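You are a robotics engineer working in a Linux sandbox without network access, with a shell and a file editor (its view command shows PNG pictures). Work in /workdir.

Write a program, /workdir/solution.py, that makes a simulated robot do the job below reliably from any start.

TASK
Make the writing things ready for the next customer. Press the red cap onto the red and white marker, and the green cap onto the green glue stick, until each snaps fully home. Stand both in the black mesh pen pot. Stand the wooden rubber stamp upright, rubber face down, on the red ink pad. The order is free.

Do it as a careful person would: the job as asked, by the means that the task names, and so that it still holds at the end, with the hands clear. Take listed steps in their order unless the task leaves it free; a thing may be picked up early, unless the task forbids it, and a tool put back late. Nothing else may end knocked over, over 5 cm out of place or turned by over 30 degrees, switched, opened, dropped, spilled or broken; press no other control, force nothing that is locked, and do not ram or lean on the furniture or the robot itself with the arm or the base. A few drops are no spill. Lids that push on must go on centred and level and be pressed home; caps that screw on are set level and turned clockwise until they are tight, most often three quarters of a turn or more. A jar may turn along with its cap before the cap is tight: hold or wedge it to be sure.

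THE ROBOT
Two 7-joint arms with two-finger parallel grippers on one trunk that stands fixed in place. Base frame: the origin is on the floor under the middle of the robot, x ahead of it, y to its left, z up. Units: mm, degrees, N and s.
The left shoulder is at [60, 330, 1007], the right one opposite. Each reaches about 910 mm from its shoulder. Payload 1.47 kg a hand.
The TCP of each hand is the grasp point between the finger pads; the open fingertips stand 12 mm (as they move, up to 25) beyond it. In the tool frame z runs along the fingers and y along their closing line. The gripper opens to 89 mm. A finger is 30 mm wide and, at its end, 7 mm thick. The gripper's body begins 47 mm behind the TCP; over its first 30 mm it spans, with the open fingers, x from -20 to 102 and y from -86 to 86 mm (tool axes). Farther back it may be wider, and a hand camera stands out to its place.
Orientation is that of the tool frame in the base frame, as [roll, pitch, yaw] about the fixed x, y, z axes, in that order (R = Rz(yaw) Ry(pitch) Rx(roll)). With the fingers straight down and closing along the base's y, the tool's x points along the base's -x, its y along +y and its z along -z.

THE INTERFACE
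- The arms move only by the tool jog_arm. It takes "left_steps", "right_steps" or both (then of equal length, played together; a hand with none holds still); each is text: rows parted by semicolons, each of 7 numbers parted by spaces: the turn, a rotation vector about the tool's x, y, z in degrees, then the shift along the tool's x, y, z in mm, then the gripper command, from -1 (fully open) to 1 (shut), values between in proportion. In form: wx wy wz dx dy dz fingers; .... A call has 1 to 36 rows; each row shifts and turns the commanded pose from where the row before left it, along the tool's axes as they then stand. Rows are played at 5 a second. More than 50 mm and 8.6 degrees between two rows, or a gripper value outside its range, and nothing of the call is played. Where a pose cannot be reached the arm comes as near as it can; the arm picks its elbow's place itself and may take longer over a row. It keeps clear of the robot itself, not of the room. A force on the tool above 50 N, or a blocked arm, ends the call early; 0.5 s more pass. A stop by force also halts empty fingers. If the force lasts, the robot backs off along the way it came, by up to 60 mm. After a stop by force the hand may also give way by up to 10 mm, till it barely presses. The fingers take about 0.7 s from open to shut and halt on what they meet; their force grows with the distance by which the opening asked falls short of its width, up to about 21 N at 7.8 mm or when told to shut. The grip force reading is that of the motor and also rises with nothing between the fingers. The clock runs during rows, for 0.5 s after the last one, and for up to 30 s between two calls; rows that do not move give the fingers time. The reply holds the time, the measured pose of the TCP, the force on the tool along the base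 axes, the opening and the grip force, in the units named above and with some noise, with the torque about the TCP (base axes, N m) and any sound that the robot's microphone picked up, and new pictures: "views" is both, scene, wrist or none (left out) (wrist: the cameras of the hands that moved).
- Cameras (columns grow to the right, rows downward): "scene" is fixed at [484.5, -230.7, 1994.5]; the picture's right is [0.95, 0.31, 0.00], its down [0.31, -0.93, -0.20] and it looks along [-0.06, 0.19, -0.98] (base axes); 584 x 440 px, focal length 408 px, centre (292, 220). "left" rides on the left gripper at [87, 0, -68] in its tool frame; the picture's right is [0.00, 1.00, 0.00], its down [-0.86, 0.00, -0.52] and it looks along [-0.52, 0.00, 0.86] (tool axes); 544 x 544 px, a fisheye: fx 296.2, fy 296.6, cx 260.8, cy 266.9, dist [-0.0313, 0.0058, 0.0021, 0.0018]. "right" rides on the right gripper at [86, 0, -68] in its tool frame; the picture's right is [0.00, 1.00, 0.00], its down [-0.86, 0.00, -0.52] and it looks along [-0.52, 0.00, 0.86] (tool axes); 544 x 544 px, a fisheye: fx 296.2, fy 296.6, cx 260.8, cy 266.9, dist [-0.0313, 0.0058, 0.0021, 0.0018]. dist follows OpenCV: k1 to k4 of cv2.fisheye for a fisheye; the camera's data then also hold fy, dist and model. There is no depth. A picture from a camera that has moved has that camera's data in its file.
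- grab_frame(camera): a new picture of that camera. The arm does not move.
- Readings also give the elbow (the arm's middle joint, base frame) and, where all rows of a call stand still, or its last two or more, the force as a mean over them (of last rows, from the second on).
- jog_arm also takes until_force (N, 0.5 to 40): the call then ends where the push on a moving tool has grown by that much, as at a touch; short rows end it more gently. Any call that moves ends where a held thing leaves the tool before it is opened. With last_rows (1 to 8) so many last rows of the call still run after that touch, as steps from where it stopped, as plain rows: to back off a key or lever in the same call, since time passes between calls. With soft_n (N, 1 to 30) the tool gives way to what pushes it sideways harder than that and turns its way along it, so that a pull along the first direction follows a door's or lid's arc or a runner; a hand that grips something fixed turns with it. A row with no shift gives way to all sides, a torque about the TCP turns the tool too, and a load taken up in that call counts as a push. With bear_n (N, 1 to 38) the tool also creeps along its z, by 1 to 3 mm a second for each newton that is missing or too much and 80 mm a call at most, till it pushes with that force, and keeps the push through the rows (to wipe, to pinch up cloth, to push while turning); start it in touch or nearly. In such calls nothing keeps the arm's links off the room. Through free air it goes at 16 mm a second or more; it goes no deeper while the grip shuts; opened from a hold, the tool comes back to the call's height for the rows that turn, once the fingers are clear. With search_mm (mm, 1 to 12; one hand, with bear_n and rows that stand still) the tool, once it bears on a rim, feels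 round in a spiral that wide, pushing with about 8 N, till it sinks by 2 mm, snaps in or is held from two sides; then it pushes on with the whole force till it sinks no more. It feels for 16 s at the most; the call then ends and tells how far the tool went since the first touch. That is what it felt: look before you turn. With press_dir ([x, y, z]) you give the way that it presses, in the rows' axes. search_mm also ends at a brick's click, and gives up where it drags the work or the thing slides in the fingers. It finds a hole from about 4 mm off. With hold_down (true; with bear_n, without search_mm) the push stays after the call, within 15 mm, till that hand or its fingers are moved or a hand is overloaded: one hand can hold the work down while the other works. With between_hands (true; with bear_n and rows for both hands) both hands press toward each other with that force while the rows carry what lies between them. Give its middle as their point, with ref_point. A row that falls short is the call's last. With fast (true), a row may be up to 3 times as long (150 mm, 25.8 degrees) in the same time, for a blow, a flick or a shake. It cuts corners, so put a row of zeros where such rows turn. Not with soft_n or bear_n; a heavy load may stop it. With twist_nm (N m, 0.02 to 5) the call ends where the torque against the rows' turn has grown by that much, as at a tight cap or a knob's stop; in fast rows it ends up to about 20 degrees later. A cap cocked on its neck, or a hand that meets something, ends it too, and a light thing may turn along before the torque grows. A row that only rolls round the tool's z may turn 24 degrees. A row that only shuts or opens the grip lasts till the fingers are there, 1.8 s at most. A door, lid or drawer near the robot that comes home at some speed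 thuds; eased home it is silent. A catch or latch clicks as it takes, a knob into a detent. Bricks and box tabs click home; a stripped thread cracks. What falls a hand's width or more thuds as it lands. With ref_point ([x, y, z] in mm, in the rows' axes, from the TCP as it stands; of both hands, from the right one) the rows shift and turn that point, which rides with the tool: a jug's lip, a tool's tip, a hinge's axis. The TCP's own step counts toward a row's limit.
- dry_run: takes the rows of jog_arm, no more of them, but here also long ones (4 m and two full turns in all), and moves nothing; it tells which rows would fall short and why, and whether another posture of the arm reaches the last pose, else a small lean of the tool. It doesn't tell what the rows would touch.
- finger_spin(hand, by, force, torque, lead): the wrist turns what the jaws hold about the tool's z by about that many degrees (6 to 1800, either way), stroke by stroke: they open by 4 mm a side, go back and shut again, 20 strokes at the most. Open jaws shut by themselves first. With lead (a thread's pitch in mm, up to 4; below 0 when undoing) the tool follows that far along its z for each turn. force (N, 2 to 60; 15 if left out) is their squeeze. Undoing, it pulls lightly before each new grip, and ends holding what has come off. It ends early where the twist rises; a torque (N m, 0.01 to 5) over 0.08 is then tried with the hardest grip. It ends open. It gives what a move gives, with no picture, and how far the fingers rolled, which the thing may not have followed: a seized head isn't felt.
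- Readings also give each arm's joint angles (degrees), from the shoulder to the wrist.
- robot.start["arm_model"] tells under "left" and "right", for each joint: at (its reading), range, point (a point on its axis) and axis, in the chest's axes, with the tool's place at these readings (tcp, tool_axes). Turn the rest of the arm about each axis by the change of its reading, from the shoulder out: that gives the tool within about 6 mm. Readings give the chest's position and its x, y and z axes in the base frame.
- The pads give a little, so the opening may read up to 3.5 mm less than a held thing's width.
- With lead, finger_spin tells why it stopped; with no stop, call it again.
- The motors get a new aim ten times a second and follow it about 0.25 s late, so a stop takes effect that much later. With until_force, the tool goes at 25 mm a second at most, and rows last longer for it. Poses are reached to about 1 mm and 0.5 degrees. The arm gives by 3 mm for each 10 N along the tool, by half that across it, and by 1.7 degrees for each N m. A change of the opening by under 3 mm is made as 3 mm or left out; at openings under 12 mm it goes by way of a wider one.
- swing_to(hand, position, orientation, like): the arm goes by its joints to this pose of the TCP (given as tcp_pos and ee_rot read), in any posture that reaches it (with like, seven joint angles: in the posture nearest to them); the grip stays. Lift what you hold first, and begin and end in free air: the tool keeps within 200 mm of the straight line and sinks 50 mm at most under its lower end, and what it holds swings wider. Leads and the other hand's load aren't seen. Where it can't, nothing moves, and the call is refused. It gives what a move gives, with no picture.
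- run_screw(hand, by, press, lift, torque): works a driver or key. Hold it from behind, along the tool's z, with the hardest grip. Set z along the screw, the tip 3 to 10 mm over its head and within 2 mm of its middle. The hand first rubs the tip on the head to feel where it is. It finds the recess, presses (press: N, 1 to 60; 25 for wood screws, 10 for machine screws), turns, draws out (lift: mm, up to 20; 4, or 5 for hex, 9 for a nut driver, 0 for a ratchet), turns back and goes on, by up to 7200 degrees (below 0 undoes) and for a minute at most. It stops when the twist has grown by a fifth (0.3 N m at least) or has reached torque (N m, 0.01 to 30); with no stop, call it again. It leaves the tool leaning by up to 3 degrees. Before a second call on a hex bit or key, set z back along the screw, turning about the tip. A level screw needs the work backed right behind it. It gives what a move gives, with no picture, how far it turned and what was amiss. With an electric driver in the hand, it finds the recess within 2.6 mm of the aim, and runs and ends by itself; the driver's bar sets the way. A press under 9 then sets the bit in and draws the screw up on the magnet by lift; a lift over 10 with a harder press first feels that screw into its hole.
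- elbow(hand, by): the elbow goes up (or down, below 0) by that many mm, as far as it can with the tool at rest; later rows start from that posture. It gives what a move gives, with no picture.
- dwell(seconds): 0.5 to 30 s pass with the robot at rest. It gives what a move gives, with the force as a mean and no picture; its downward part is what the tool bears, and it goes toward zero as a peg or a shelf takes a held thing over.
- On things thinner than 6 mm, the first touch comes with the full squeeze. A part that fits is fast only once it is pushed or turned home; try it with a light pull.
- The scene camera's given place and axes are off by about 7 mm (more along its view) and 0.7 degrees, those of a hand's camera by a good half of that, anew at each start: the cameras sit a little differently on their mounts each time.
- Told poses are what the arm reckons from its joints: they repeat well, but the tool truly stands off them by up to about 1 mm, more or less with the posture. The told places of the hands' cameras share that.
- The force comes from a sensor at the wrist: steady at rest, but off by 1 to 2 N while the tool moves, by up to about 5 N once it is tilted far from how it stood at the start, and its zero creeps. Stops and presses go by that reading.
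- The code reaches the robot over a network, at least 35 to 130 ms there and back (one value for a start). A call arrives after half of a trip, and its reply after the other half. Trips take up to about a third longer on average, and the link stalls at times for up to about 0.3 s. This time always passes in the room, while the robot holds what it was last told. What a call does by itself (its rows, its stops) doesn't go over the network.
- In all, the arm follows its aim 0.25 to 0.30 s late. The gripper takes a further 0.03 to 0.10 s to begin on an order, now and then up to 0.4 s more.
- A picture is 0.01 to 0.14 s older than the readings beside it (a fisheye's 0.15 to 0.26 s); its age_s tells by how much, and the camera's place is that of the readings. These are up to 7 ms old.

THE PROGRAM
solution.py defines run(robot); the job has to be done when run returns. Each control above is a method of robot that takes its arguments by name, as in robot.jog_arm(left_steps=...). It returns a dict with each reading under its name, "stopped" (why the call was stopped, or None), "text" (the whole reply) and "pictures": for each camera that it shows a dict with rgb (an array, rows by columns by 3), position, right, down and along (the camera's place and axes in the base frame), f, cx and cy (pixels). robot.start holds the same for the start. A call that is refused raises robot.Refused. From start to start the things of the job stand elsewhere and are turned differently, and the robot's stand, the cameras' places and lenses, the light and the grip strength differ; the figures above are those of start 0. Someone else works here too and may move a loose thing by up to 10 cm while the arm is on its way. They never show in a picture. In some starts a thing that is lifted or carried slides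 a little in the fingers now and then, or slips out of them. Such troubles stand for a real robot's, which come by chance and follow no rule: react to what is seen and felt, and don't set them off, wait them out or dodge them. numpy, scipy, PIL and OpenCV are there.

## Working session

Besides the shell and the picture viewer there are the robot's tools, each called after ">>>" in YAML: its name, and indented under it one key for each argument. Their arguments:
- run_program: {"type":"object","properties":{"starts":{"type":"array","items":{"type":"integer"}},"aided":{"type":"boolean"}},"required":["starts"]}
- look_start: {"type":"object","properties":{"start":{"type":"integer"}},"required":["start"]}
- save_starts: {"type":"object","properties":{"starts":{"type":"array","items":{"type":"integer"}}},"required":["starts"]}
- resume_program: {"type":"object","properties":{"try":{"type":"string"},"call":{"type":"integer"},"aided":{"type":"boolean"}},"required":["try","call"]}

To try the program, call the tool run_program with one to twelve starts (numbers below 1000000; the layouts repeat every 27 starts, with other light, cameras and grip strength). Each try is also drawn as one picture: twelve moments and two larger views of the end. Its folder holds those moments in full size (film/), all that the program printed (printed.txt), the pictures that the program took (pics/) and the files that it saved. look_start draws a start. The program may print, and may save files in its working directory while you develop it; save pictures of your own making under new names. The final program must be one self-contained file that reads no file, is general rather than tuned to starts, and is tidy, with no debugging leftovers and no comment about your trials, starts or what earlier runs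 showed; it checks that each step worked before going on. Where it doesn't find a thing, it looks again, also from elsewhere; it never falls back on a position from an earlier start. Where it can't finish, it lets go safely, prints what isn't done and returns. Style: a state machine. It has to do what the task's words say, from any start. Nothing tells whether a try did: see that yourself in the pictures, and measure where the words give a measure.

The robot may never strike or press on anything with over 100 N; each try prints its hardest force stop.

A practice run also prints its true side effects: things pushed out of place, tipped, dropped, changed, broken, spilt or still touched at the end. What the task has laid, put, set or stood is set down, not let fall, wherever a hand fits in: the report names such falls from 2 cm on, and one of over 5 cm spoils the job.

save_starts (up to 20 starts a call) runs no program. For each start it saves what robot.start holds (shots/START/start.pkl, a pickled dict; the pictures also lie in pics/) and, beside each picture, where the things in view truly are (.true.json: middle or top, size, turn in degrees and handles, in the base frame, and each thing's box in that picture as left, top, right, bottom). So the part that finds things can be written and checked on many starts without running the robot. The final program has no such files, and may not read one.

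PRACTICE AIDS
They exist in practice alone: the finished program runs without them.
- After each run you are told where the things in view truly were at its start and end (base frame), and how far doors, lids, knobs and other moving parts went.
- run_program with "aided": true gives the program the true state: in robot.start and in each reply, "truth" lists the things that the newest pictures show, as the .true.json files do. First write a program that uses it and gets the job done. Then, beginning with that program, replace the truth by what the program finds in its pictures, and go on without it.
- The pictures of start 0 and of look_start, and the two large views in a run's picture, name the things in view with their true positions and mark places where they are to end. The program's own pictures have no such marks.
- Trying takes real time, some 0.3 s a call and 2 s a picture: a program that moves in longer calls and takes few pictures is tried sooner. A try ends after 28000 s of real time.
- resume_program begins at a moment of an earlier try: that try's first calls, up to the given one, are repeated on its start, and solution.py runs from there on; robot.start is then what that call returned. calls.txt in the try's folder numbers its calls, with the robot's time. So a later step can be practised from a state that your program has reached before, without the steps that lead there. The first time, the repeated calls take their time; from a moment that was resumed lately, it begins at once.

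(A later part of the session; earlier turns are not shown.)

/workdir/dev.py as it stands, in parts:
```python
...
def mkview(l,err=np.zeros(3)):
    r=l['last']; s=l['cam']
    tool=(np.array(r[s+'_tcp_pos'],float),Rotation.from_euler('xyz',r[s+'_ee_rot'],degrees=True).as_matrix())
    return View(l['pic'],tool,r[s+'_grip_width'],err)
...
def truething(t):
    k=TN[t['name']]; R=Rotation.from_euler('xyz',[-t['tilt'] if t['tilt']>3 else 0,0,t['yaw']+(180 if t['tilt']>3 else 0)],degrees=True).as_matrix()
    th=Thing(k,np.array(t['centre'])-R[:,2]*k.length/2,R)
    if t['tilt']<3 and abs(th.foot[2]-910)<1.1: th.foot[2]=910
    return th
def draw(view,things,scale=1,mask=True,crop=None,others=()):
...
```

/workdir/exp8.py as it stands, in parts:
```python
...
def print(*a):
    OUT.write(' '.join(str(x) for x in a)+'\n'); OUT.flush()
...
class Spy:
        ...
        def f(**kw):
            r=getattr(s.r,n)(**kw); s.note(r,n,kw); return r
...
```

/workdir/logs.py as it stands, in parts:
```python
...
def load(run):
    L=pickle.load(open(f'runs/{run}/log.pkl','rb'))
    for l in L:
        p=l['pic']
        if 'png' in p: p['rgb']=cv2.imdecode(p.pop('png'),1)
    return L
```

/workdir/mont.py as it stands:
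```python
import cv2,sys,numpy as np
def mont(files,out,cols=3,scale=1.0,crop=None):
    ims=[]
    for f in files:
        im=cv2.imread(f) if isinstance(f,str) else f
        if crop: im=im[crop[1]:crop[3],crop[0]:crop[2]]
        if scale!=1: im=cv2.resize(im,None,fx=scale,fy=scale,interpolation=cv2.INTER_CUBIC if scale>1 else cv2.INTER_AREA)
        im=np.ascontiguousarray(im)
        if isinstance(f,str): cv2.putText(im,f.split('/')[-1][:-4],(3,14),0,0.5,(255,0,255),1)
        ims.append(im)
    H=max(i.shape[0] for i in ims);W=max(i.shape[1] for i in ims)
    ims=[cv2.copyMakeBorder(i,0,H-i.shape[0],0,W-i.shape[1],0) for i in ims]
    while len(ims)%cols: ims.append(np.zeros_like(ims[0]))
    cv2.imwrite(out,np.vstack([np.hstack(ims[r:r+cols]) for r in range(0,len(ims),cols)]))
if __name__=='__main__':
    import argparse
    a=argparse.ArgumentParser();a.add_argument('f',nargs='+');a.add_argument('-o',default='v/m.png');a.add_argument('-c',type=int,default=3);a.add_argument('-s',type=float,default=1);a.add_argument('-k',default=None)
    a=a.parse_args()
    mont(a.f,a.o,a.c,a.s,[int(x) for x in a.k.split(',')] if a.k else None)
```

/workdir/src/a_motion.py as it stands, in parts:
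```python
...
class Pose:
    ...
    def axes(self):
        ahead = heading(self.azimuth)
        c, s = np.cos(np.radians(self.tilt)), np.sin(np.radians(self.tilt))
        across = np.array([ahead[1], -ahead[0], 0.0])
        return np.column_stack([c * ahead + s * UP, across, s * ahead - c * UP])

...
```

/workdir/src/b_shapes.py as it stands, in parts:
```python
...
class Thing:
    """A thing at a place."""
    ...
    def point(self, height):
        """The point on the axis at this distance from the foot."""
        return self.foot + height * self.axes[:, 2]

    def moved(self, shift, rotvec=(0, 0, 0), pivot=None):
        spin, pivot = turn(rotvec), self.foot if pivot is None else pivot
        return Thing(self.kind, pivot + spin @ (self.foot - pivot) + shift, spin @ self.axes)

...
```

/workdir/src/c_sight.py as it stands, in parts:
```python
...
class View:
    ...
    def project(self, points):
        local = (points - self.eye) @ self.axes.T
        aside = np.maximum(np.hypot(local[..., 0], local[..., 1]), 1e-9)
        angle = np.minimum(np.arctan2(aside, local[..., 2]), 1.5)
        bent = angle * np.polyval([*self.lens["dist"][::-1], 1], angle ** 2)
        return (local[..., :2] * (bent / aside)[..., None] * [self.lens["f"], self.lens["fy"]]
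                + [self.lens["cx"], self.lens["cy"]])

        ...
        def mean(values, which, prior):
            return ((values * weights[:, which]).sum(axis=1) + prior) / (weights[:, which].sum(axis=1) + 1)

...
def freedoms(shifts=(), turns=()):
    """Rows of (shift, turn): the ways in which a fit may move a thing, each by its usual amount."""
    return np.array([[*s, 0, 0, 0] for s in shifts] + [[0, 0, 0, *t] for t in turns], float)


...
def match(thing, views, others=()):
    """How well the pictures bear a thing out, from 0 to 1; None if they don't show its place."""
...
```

View /workdir/v/m.png

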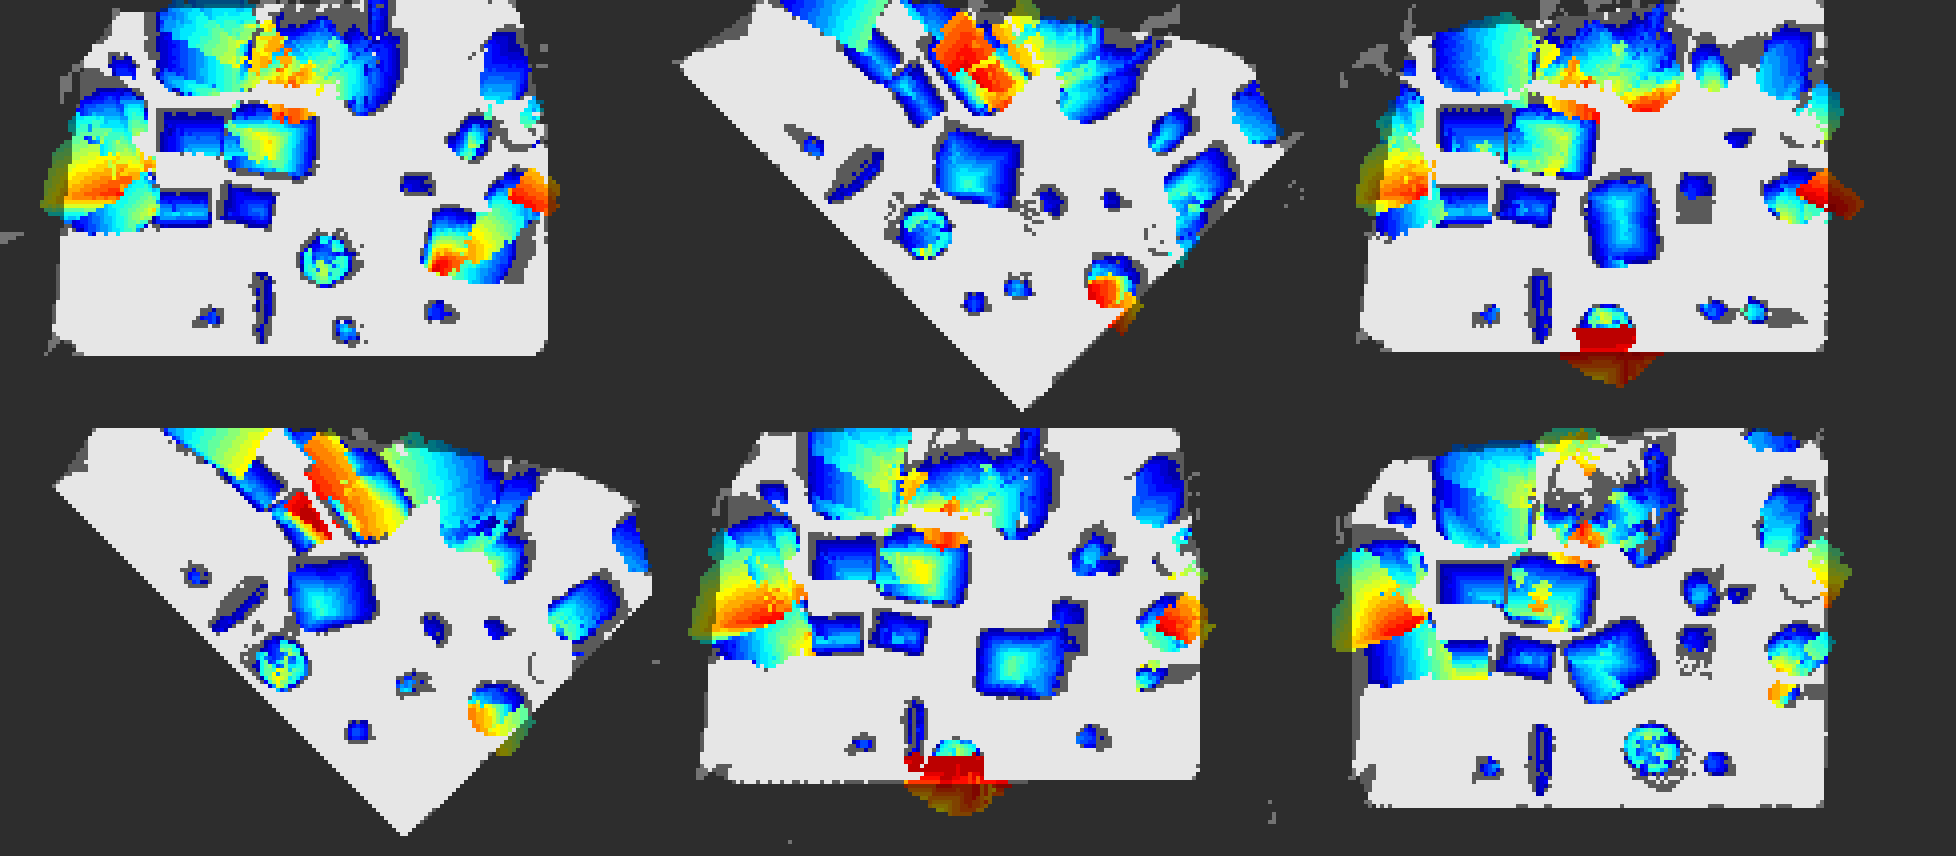

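```bash
cd /workdir && cat > t.py <<'E'
from dev import *
import pickle,time
E=pickle.load(open('cal012.pkl','rb'))
ims=[]; R={}
def tt(T,n,capped):
    t=truething(T[n])
    if capped: 
        b=truething(T[n[:-4]]); return Thing(CAPPED_GLUE if 'glue' in n else CAPPED_MARKER,b.foot,b.axes)
    return t
for s in (0,2,3,4,5,7,8,9,10,11,14,15):
    L=logs.load(f'012_start{s}'); pressed=set()
    for l in L:
        if l['cam']=='scene': continue
        tag=l['tag']; T=l['truth']; w=tag.split(' ',1)
        if w[0]=='trouble': break
        if w[0]=='pressed': pressed.add(w[1]+' cap')
        if w[0] not in('hover','held','over','upright'): continue
        v=mkview(l,E[s][l['cam']]); ax=v.tool[1]; n=w[1]; jobs=[]
        if w[0]=='hover': jobs=[('hover',tt(T,n,n in pressed),0,())]
        elif w[0] in('held','upright'): jobs=[(w[0],tt(T,n,n in pressed),1,())]
        elif n=='pad': h=tt(T,'rubber stamp',0); jobs=[('carried',h,1,()),('dest',tt(T,'ink pad',0),0,(h,))]
        elif n.startswith('pot'): h=tt(T,n[4:]+' cap',1); jobs=[('carried',h,1,()),('dest',tt(T,'pen pot',0),0,(h,))]
        else: h=tt(T,n+' cap',0); jobs=[('carried',h,1,()),('dest',tt(T,n,0),0,(h,))]
        for j,t,held,oth in jobs:
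            if held: f=fit(t,[v],freedoms([1.0*ax[:,0],0.5*ax[:,1],5*ax[:,2]],[2*ax[:,1]]),pivot=v.tool[0]+12*ax[:,2],reach=6)
            else: f=fit(t.moved([2,-2,0]),[v],others=oth,reach=12)
            m=match(f,[v],oth); d=(f.anchor-t.anchor)@ax
            R.setdefault((j,t.kind.name),[]).append((*d,np.degrees(np.arccos(min(1,f.axes[:,2]@t.axes[:,2]))),m if m is not None else -1))
            if s in (8,) or (s==15 and j!='hover' and j!='held'): ims.append(draw(v,[f],0.9,True,((262,290),200),oth))
for k,r in sorted(R.items()):
    r=np.array(r); print(k,len(r),'mean',r[:,:4].mean(0),'sd',r[:,:4].std(0),'max',abs(r[:,:4]).max(0),'match',np.sort(r[:,4])[[0,1,len(r)//2]])
mont(ims[:30],'v/m.png',6)
E
python t.py 2>&1 | grep -v -i warn
```

```text
('carried', 'capped glue stick') 10 mean [-0.77  0.3   0.6   1.23] sd [0.34 0.64 0.64 0.57] max [1.33 1.28 1.53 2.52] match [-1.   -1.    0.36]
('carried', 'capped marker') 6 mean [-0.38 -0.11  0.36  1.15] sd [0.14 0.31 0.46 0.31] max [0.67 0.53 1.2  1.77] match [-1. -1. -1.]
('carried', 'green cap') 11 mean [-0.87  0.04  0.93  1.53] sd [0.42 0.64 0.79 0.56] max [1.5  1.25 2.17 2.36] match [-1.   -1.    0.38]
('carried', 'red cap') 7 mean [-0.29 -0.2  -0.21  1.05] sd [0.36 0.36 1.3  0.58] max [0.67 0.7  2.49 2.06] match [-1. -1. -1.]
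('carried', 'stamp') 12 mean [0.23 0.1  0.3  1.3 ] sd [0.5  0.68 0.91 1.11] max [0.89 1.56 2.57 4.24] match [-1.    0.32  0.57]
('dest', 'glue stick') 11 mean [-0.43  0.06 -0.03  0.  ] sd [0.61 0.73 0.05 0.  ] max [1.32 1.43 0.12 0.  ] match [0.39 0.69 0.76]
('dest', 'ink pad') 12 mean [-0.51  0.06 -0.18  0.  ] sd [0.65 0.91 0.52 0.  ] max [1.45 1.99 1.17 0.  ] match [-1.   -1.    0.61]
('dest', 'marker') 7 mean [-0.7 -0.3 -0.   0. ] sd [0.62 0.52 0.   0.  ] max [1.33 1.05 0.   0.  ] match [0.72 0.74 0.81]
('dest', 'pen pot') 16 mean [ 3.13 -0.18  0.14  0.  ] sd [1.29 1.21 0.29 0.  ] max [4.87 2.5  0.89 0.  ] match [0.57 0.58 0.69]
('held', 'capped glue stick') 10 mean [-0.95  0.14 -0.43  1.5 ] sd [0.35 0.62 3.12 0.58] max [1.38 1.27 9.54 2.76] match [-1.   -1.    0.58]
('held', 'capped marker') 6 mean [-0.47 -0.04  0.41  1.2 ] sd [0.23 0.35 0.5  0.61] max [0.85 0.71 1.25 2.15] match [-1. -1. -1.]
('held', 'green cap') 12 mean [-1.02  0.04  1.13  1.71] sd [0.55 0.47 0.55 0.74] max [2.09 1.03 2.6  3.21] match [-1. -1. -1.]
('held', 'marker') 9 mean [-0.15 -0.12 -0.25  0.22] sd [0.13 0.26 0.5  0.22] max [0.39 0.59 1.07 0.67] match [-1. -1. -1.]
('held', 'red cap') 7 mean [-0.72  0.1   0.28  1.56] sd [0.15 0.18 0.45 0.26] max [0.91 0.5  0.77 1.88] match [-1. -1. -1.]
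('held', 'stamp') 12 mean [-0.06  0.02  0.29  1.09] sd [0.61 0.9  1.51 0.97] max [1.18 1.61 4.06 3.55] match [0.42 0.48 0.63]
('hover', 'capped glue stick') 10 mean [-0.3   0.04 -0.02  0.  ] sd [0.65 0.75 0.06 0.  ] max [1.55 1.49 0.21 0.  ] match [0.39 0.41 0.54]
('hover', 'capped marker') 6 mean [-0.59 -0.24  0.02  0.  ] sd [0.8  0.56 0.04 0.  ] max [2.07 1.06 0.1  0.  ] match [0.64 0.66 0.67]
('hover', 'green cap') 12 mean [-0.29 -0.02 -0.02  0.  ] sd [0.43 0.83 0.04 0.  ] max [1.   1.41 0.13 0.  ] match [0.31 0.36 0.6 ]
('hover', 'marker') 9 mean [-0.58 -0.05 -0.58  0.25] sd [0.27 0.39 0.27 0.18] max [0.97 0.84 0.98 0.56] match [0.86 0.87 0.89]
('hover', 'red cap') 7 mean [-0.32 -0.07  0.    0.  ] sd [0.44 0.4  0.   0.  ] max [1.05 0.71 0.   0.  ] match [0.55 0.58 0.67]
('hover', 'stamp') 12 mean [-0.21  0.1  -0.01  0.  ] sd [0.68 0.82 0.44 0.  ] max [1.9  1.47 1.   0.  ] match [0.35 0.45 0.77]
('upright', 'marker') 7 mean [-0.2  -0.24 -0.19  0.39] sd [0.23 0.22 0.4  0.4 ] max [0.56 0.66 0.84 1.11] match [-1. -1. -1.]
```

View /workdir/v/m.png

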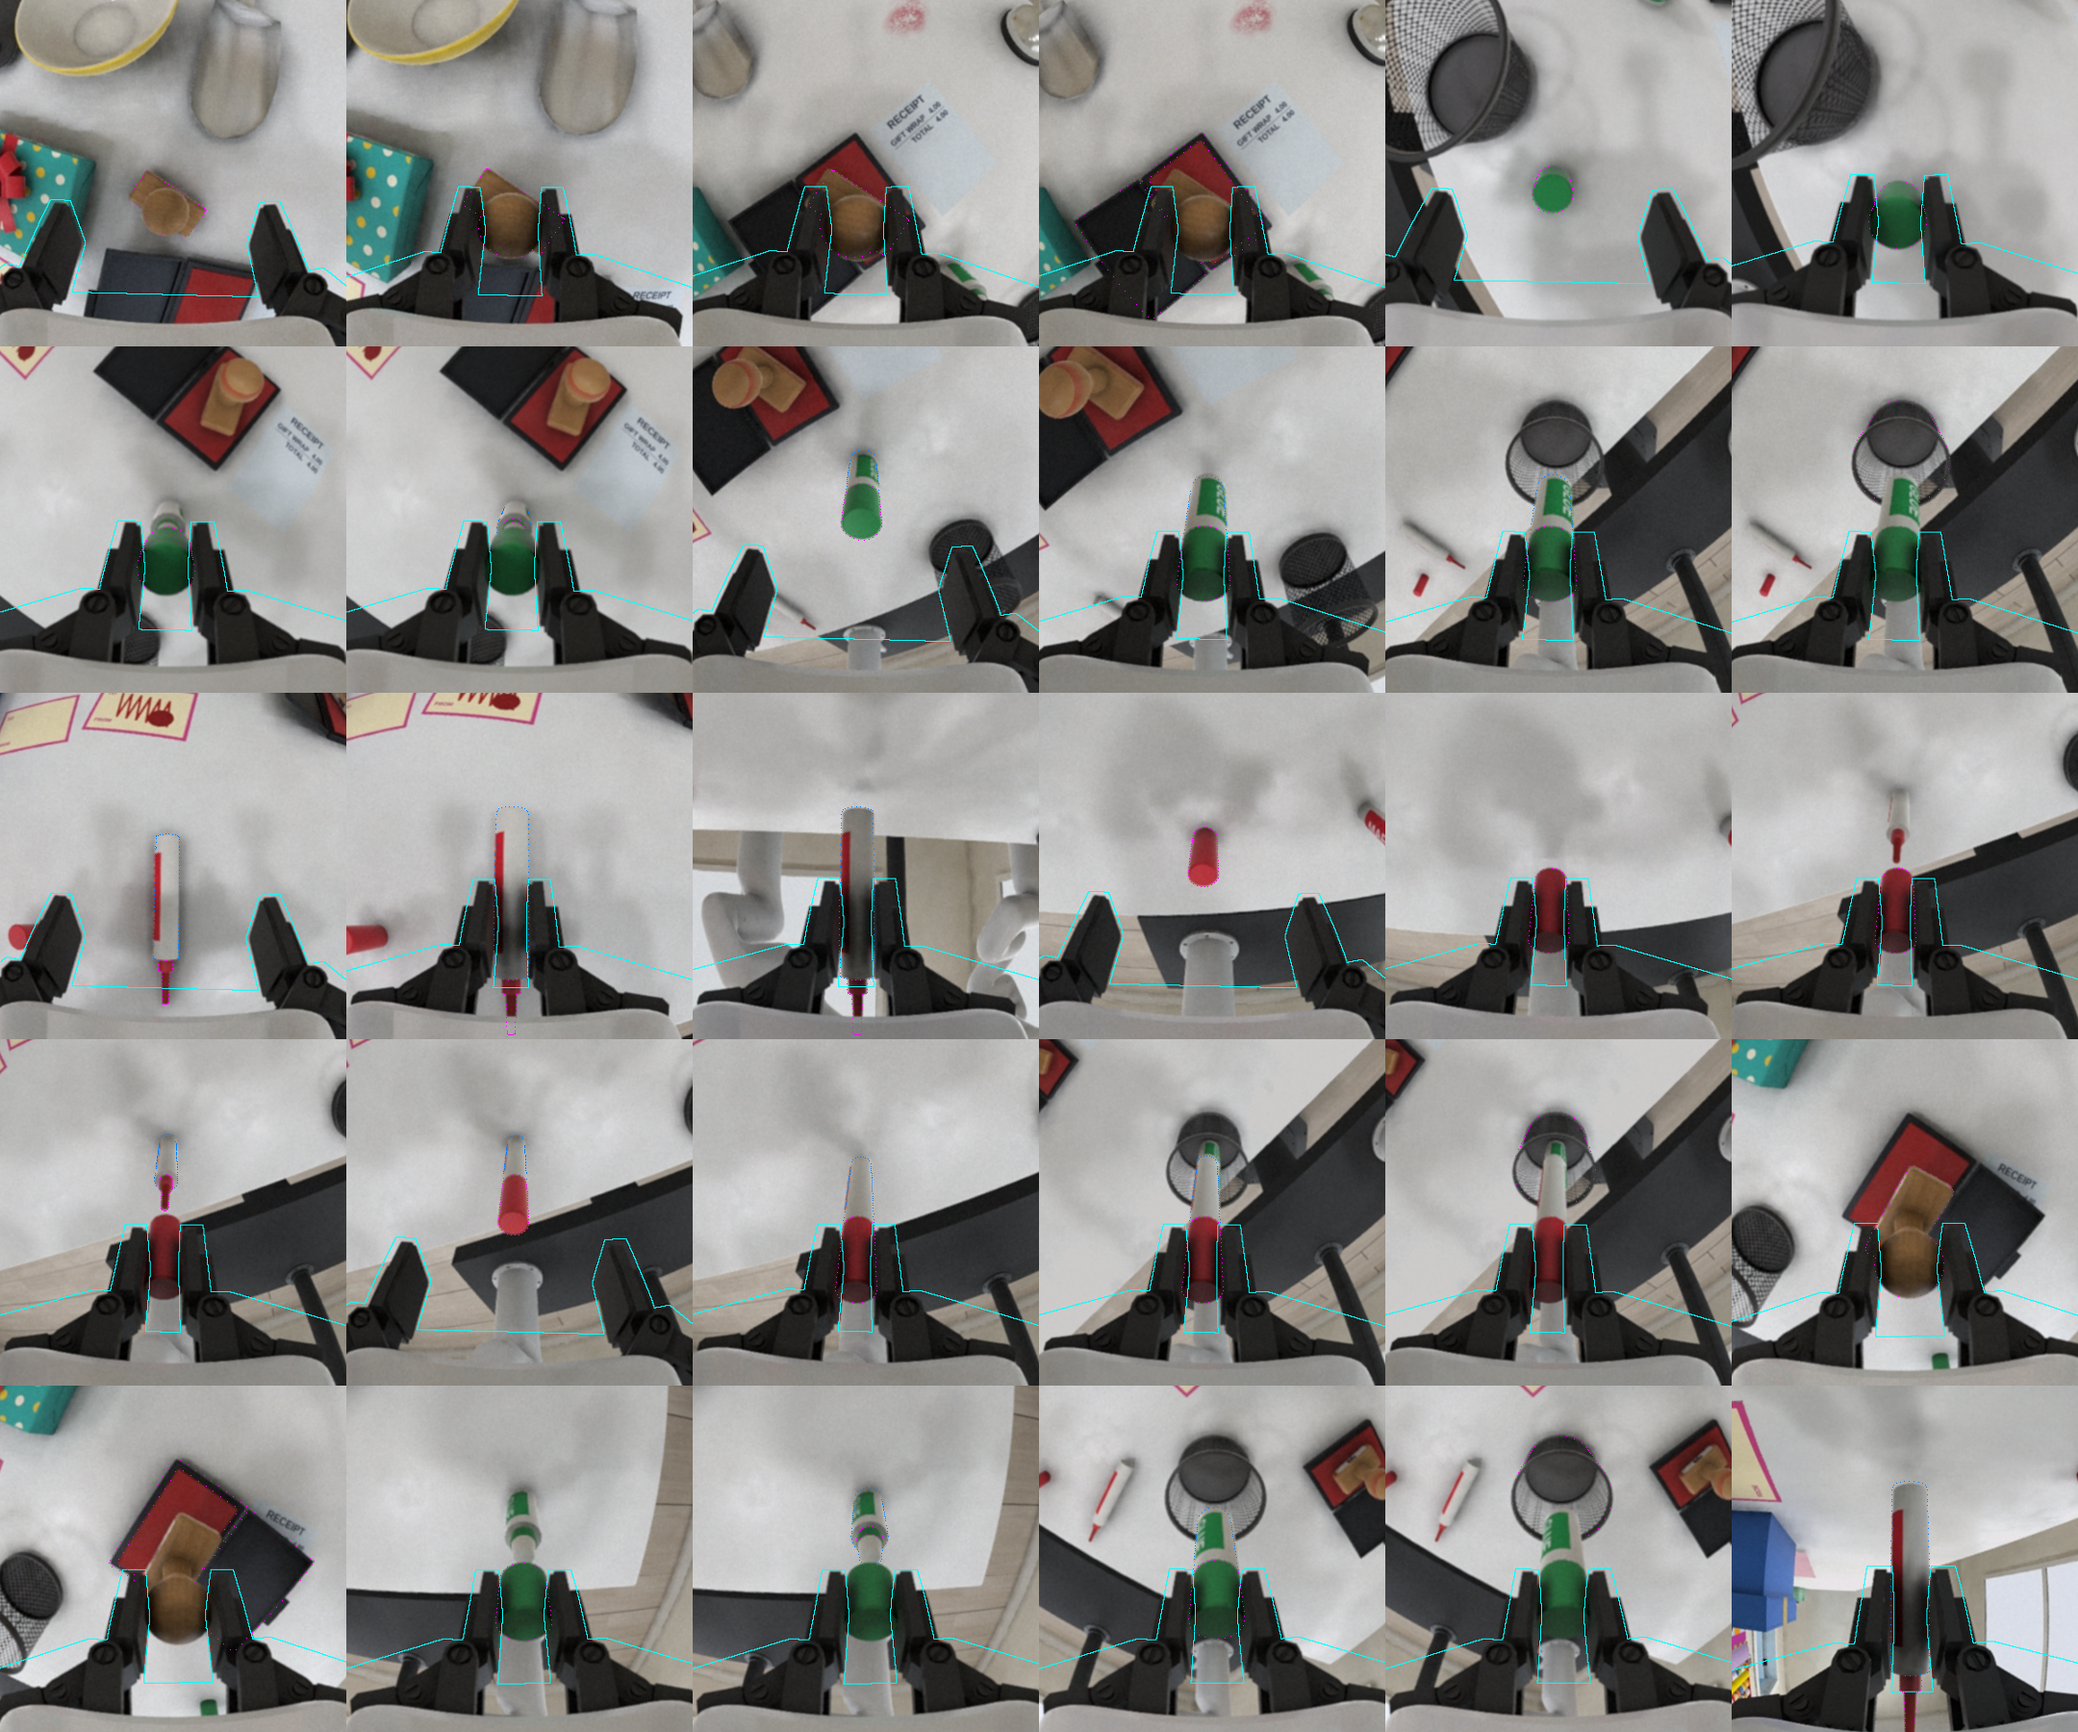

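```bash
cd /workdir && cat > t.py <<'E'
from dev import *
import pickle,time
E=pickle.load(open('cal012.pkl','rb'))
ims=[]
def show(s,tag,n,half,k=0,z=None):
    L=logs.load(f'012_start{s}'); l=[l for l in L if l['tag']==tag][k]; v=mkview(l,E[s][l['cam']]); t=truething(l['truth'][n])
    c=v.project(t.point(t.kind.length/2)); ims.append(draw(v,[t],200/half,False,(c,half)))
    if 'cap' in n: v.rgb=np.dstack([v.tints[...,1]]*3); ims.append(draw(v,[t],200/half,False,(c,half)))
show(8,'over pot glue stick','pen pot',80); show(15,'over pot marker','pen pot',80); show(8,'hover glue stick cap','pen pot',130); show(10,'in pot glue stick','pen pot',130); show(10,'in pot marker','pen pot',130)
show(8,'hover glue stick cap','glue stick cap',40); show(4,'hover glue stick cap','glue stick cap',40); show(14,'hover glue stick cap','glue stick cap',40); show(11,'hover glue stick cap','glue stick cap',40); show(8,'held glue stick cap','glue stick cap',60)
show(0,'trouble','glue stick cap',25,4); show(0,'trouble','glue stick cap',25,6); show(10,'final','pen pot',60,1); show(8,'final','pen pot',60,4)
show(14,'final','pen pot',60,1); show(14,'final','pen pot',60,3); show(15,'final','pen pot',60,4); show(4,'final','pen pot',60,6)
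mont(ims,'v/m.png',5)
E
python t.py 2>&1 | grep -v -i warn
```

```text
(no output)
```

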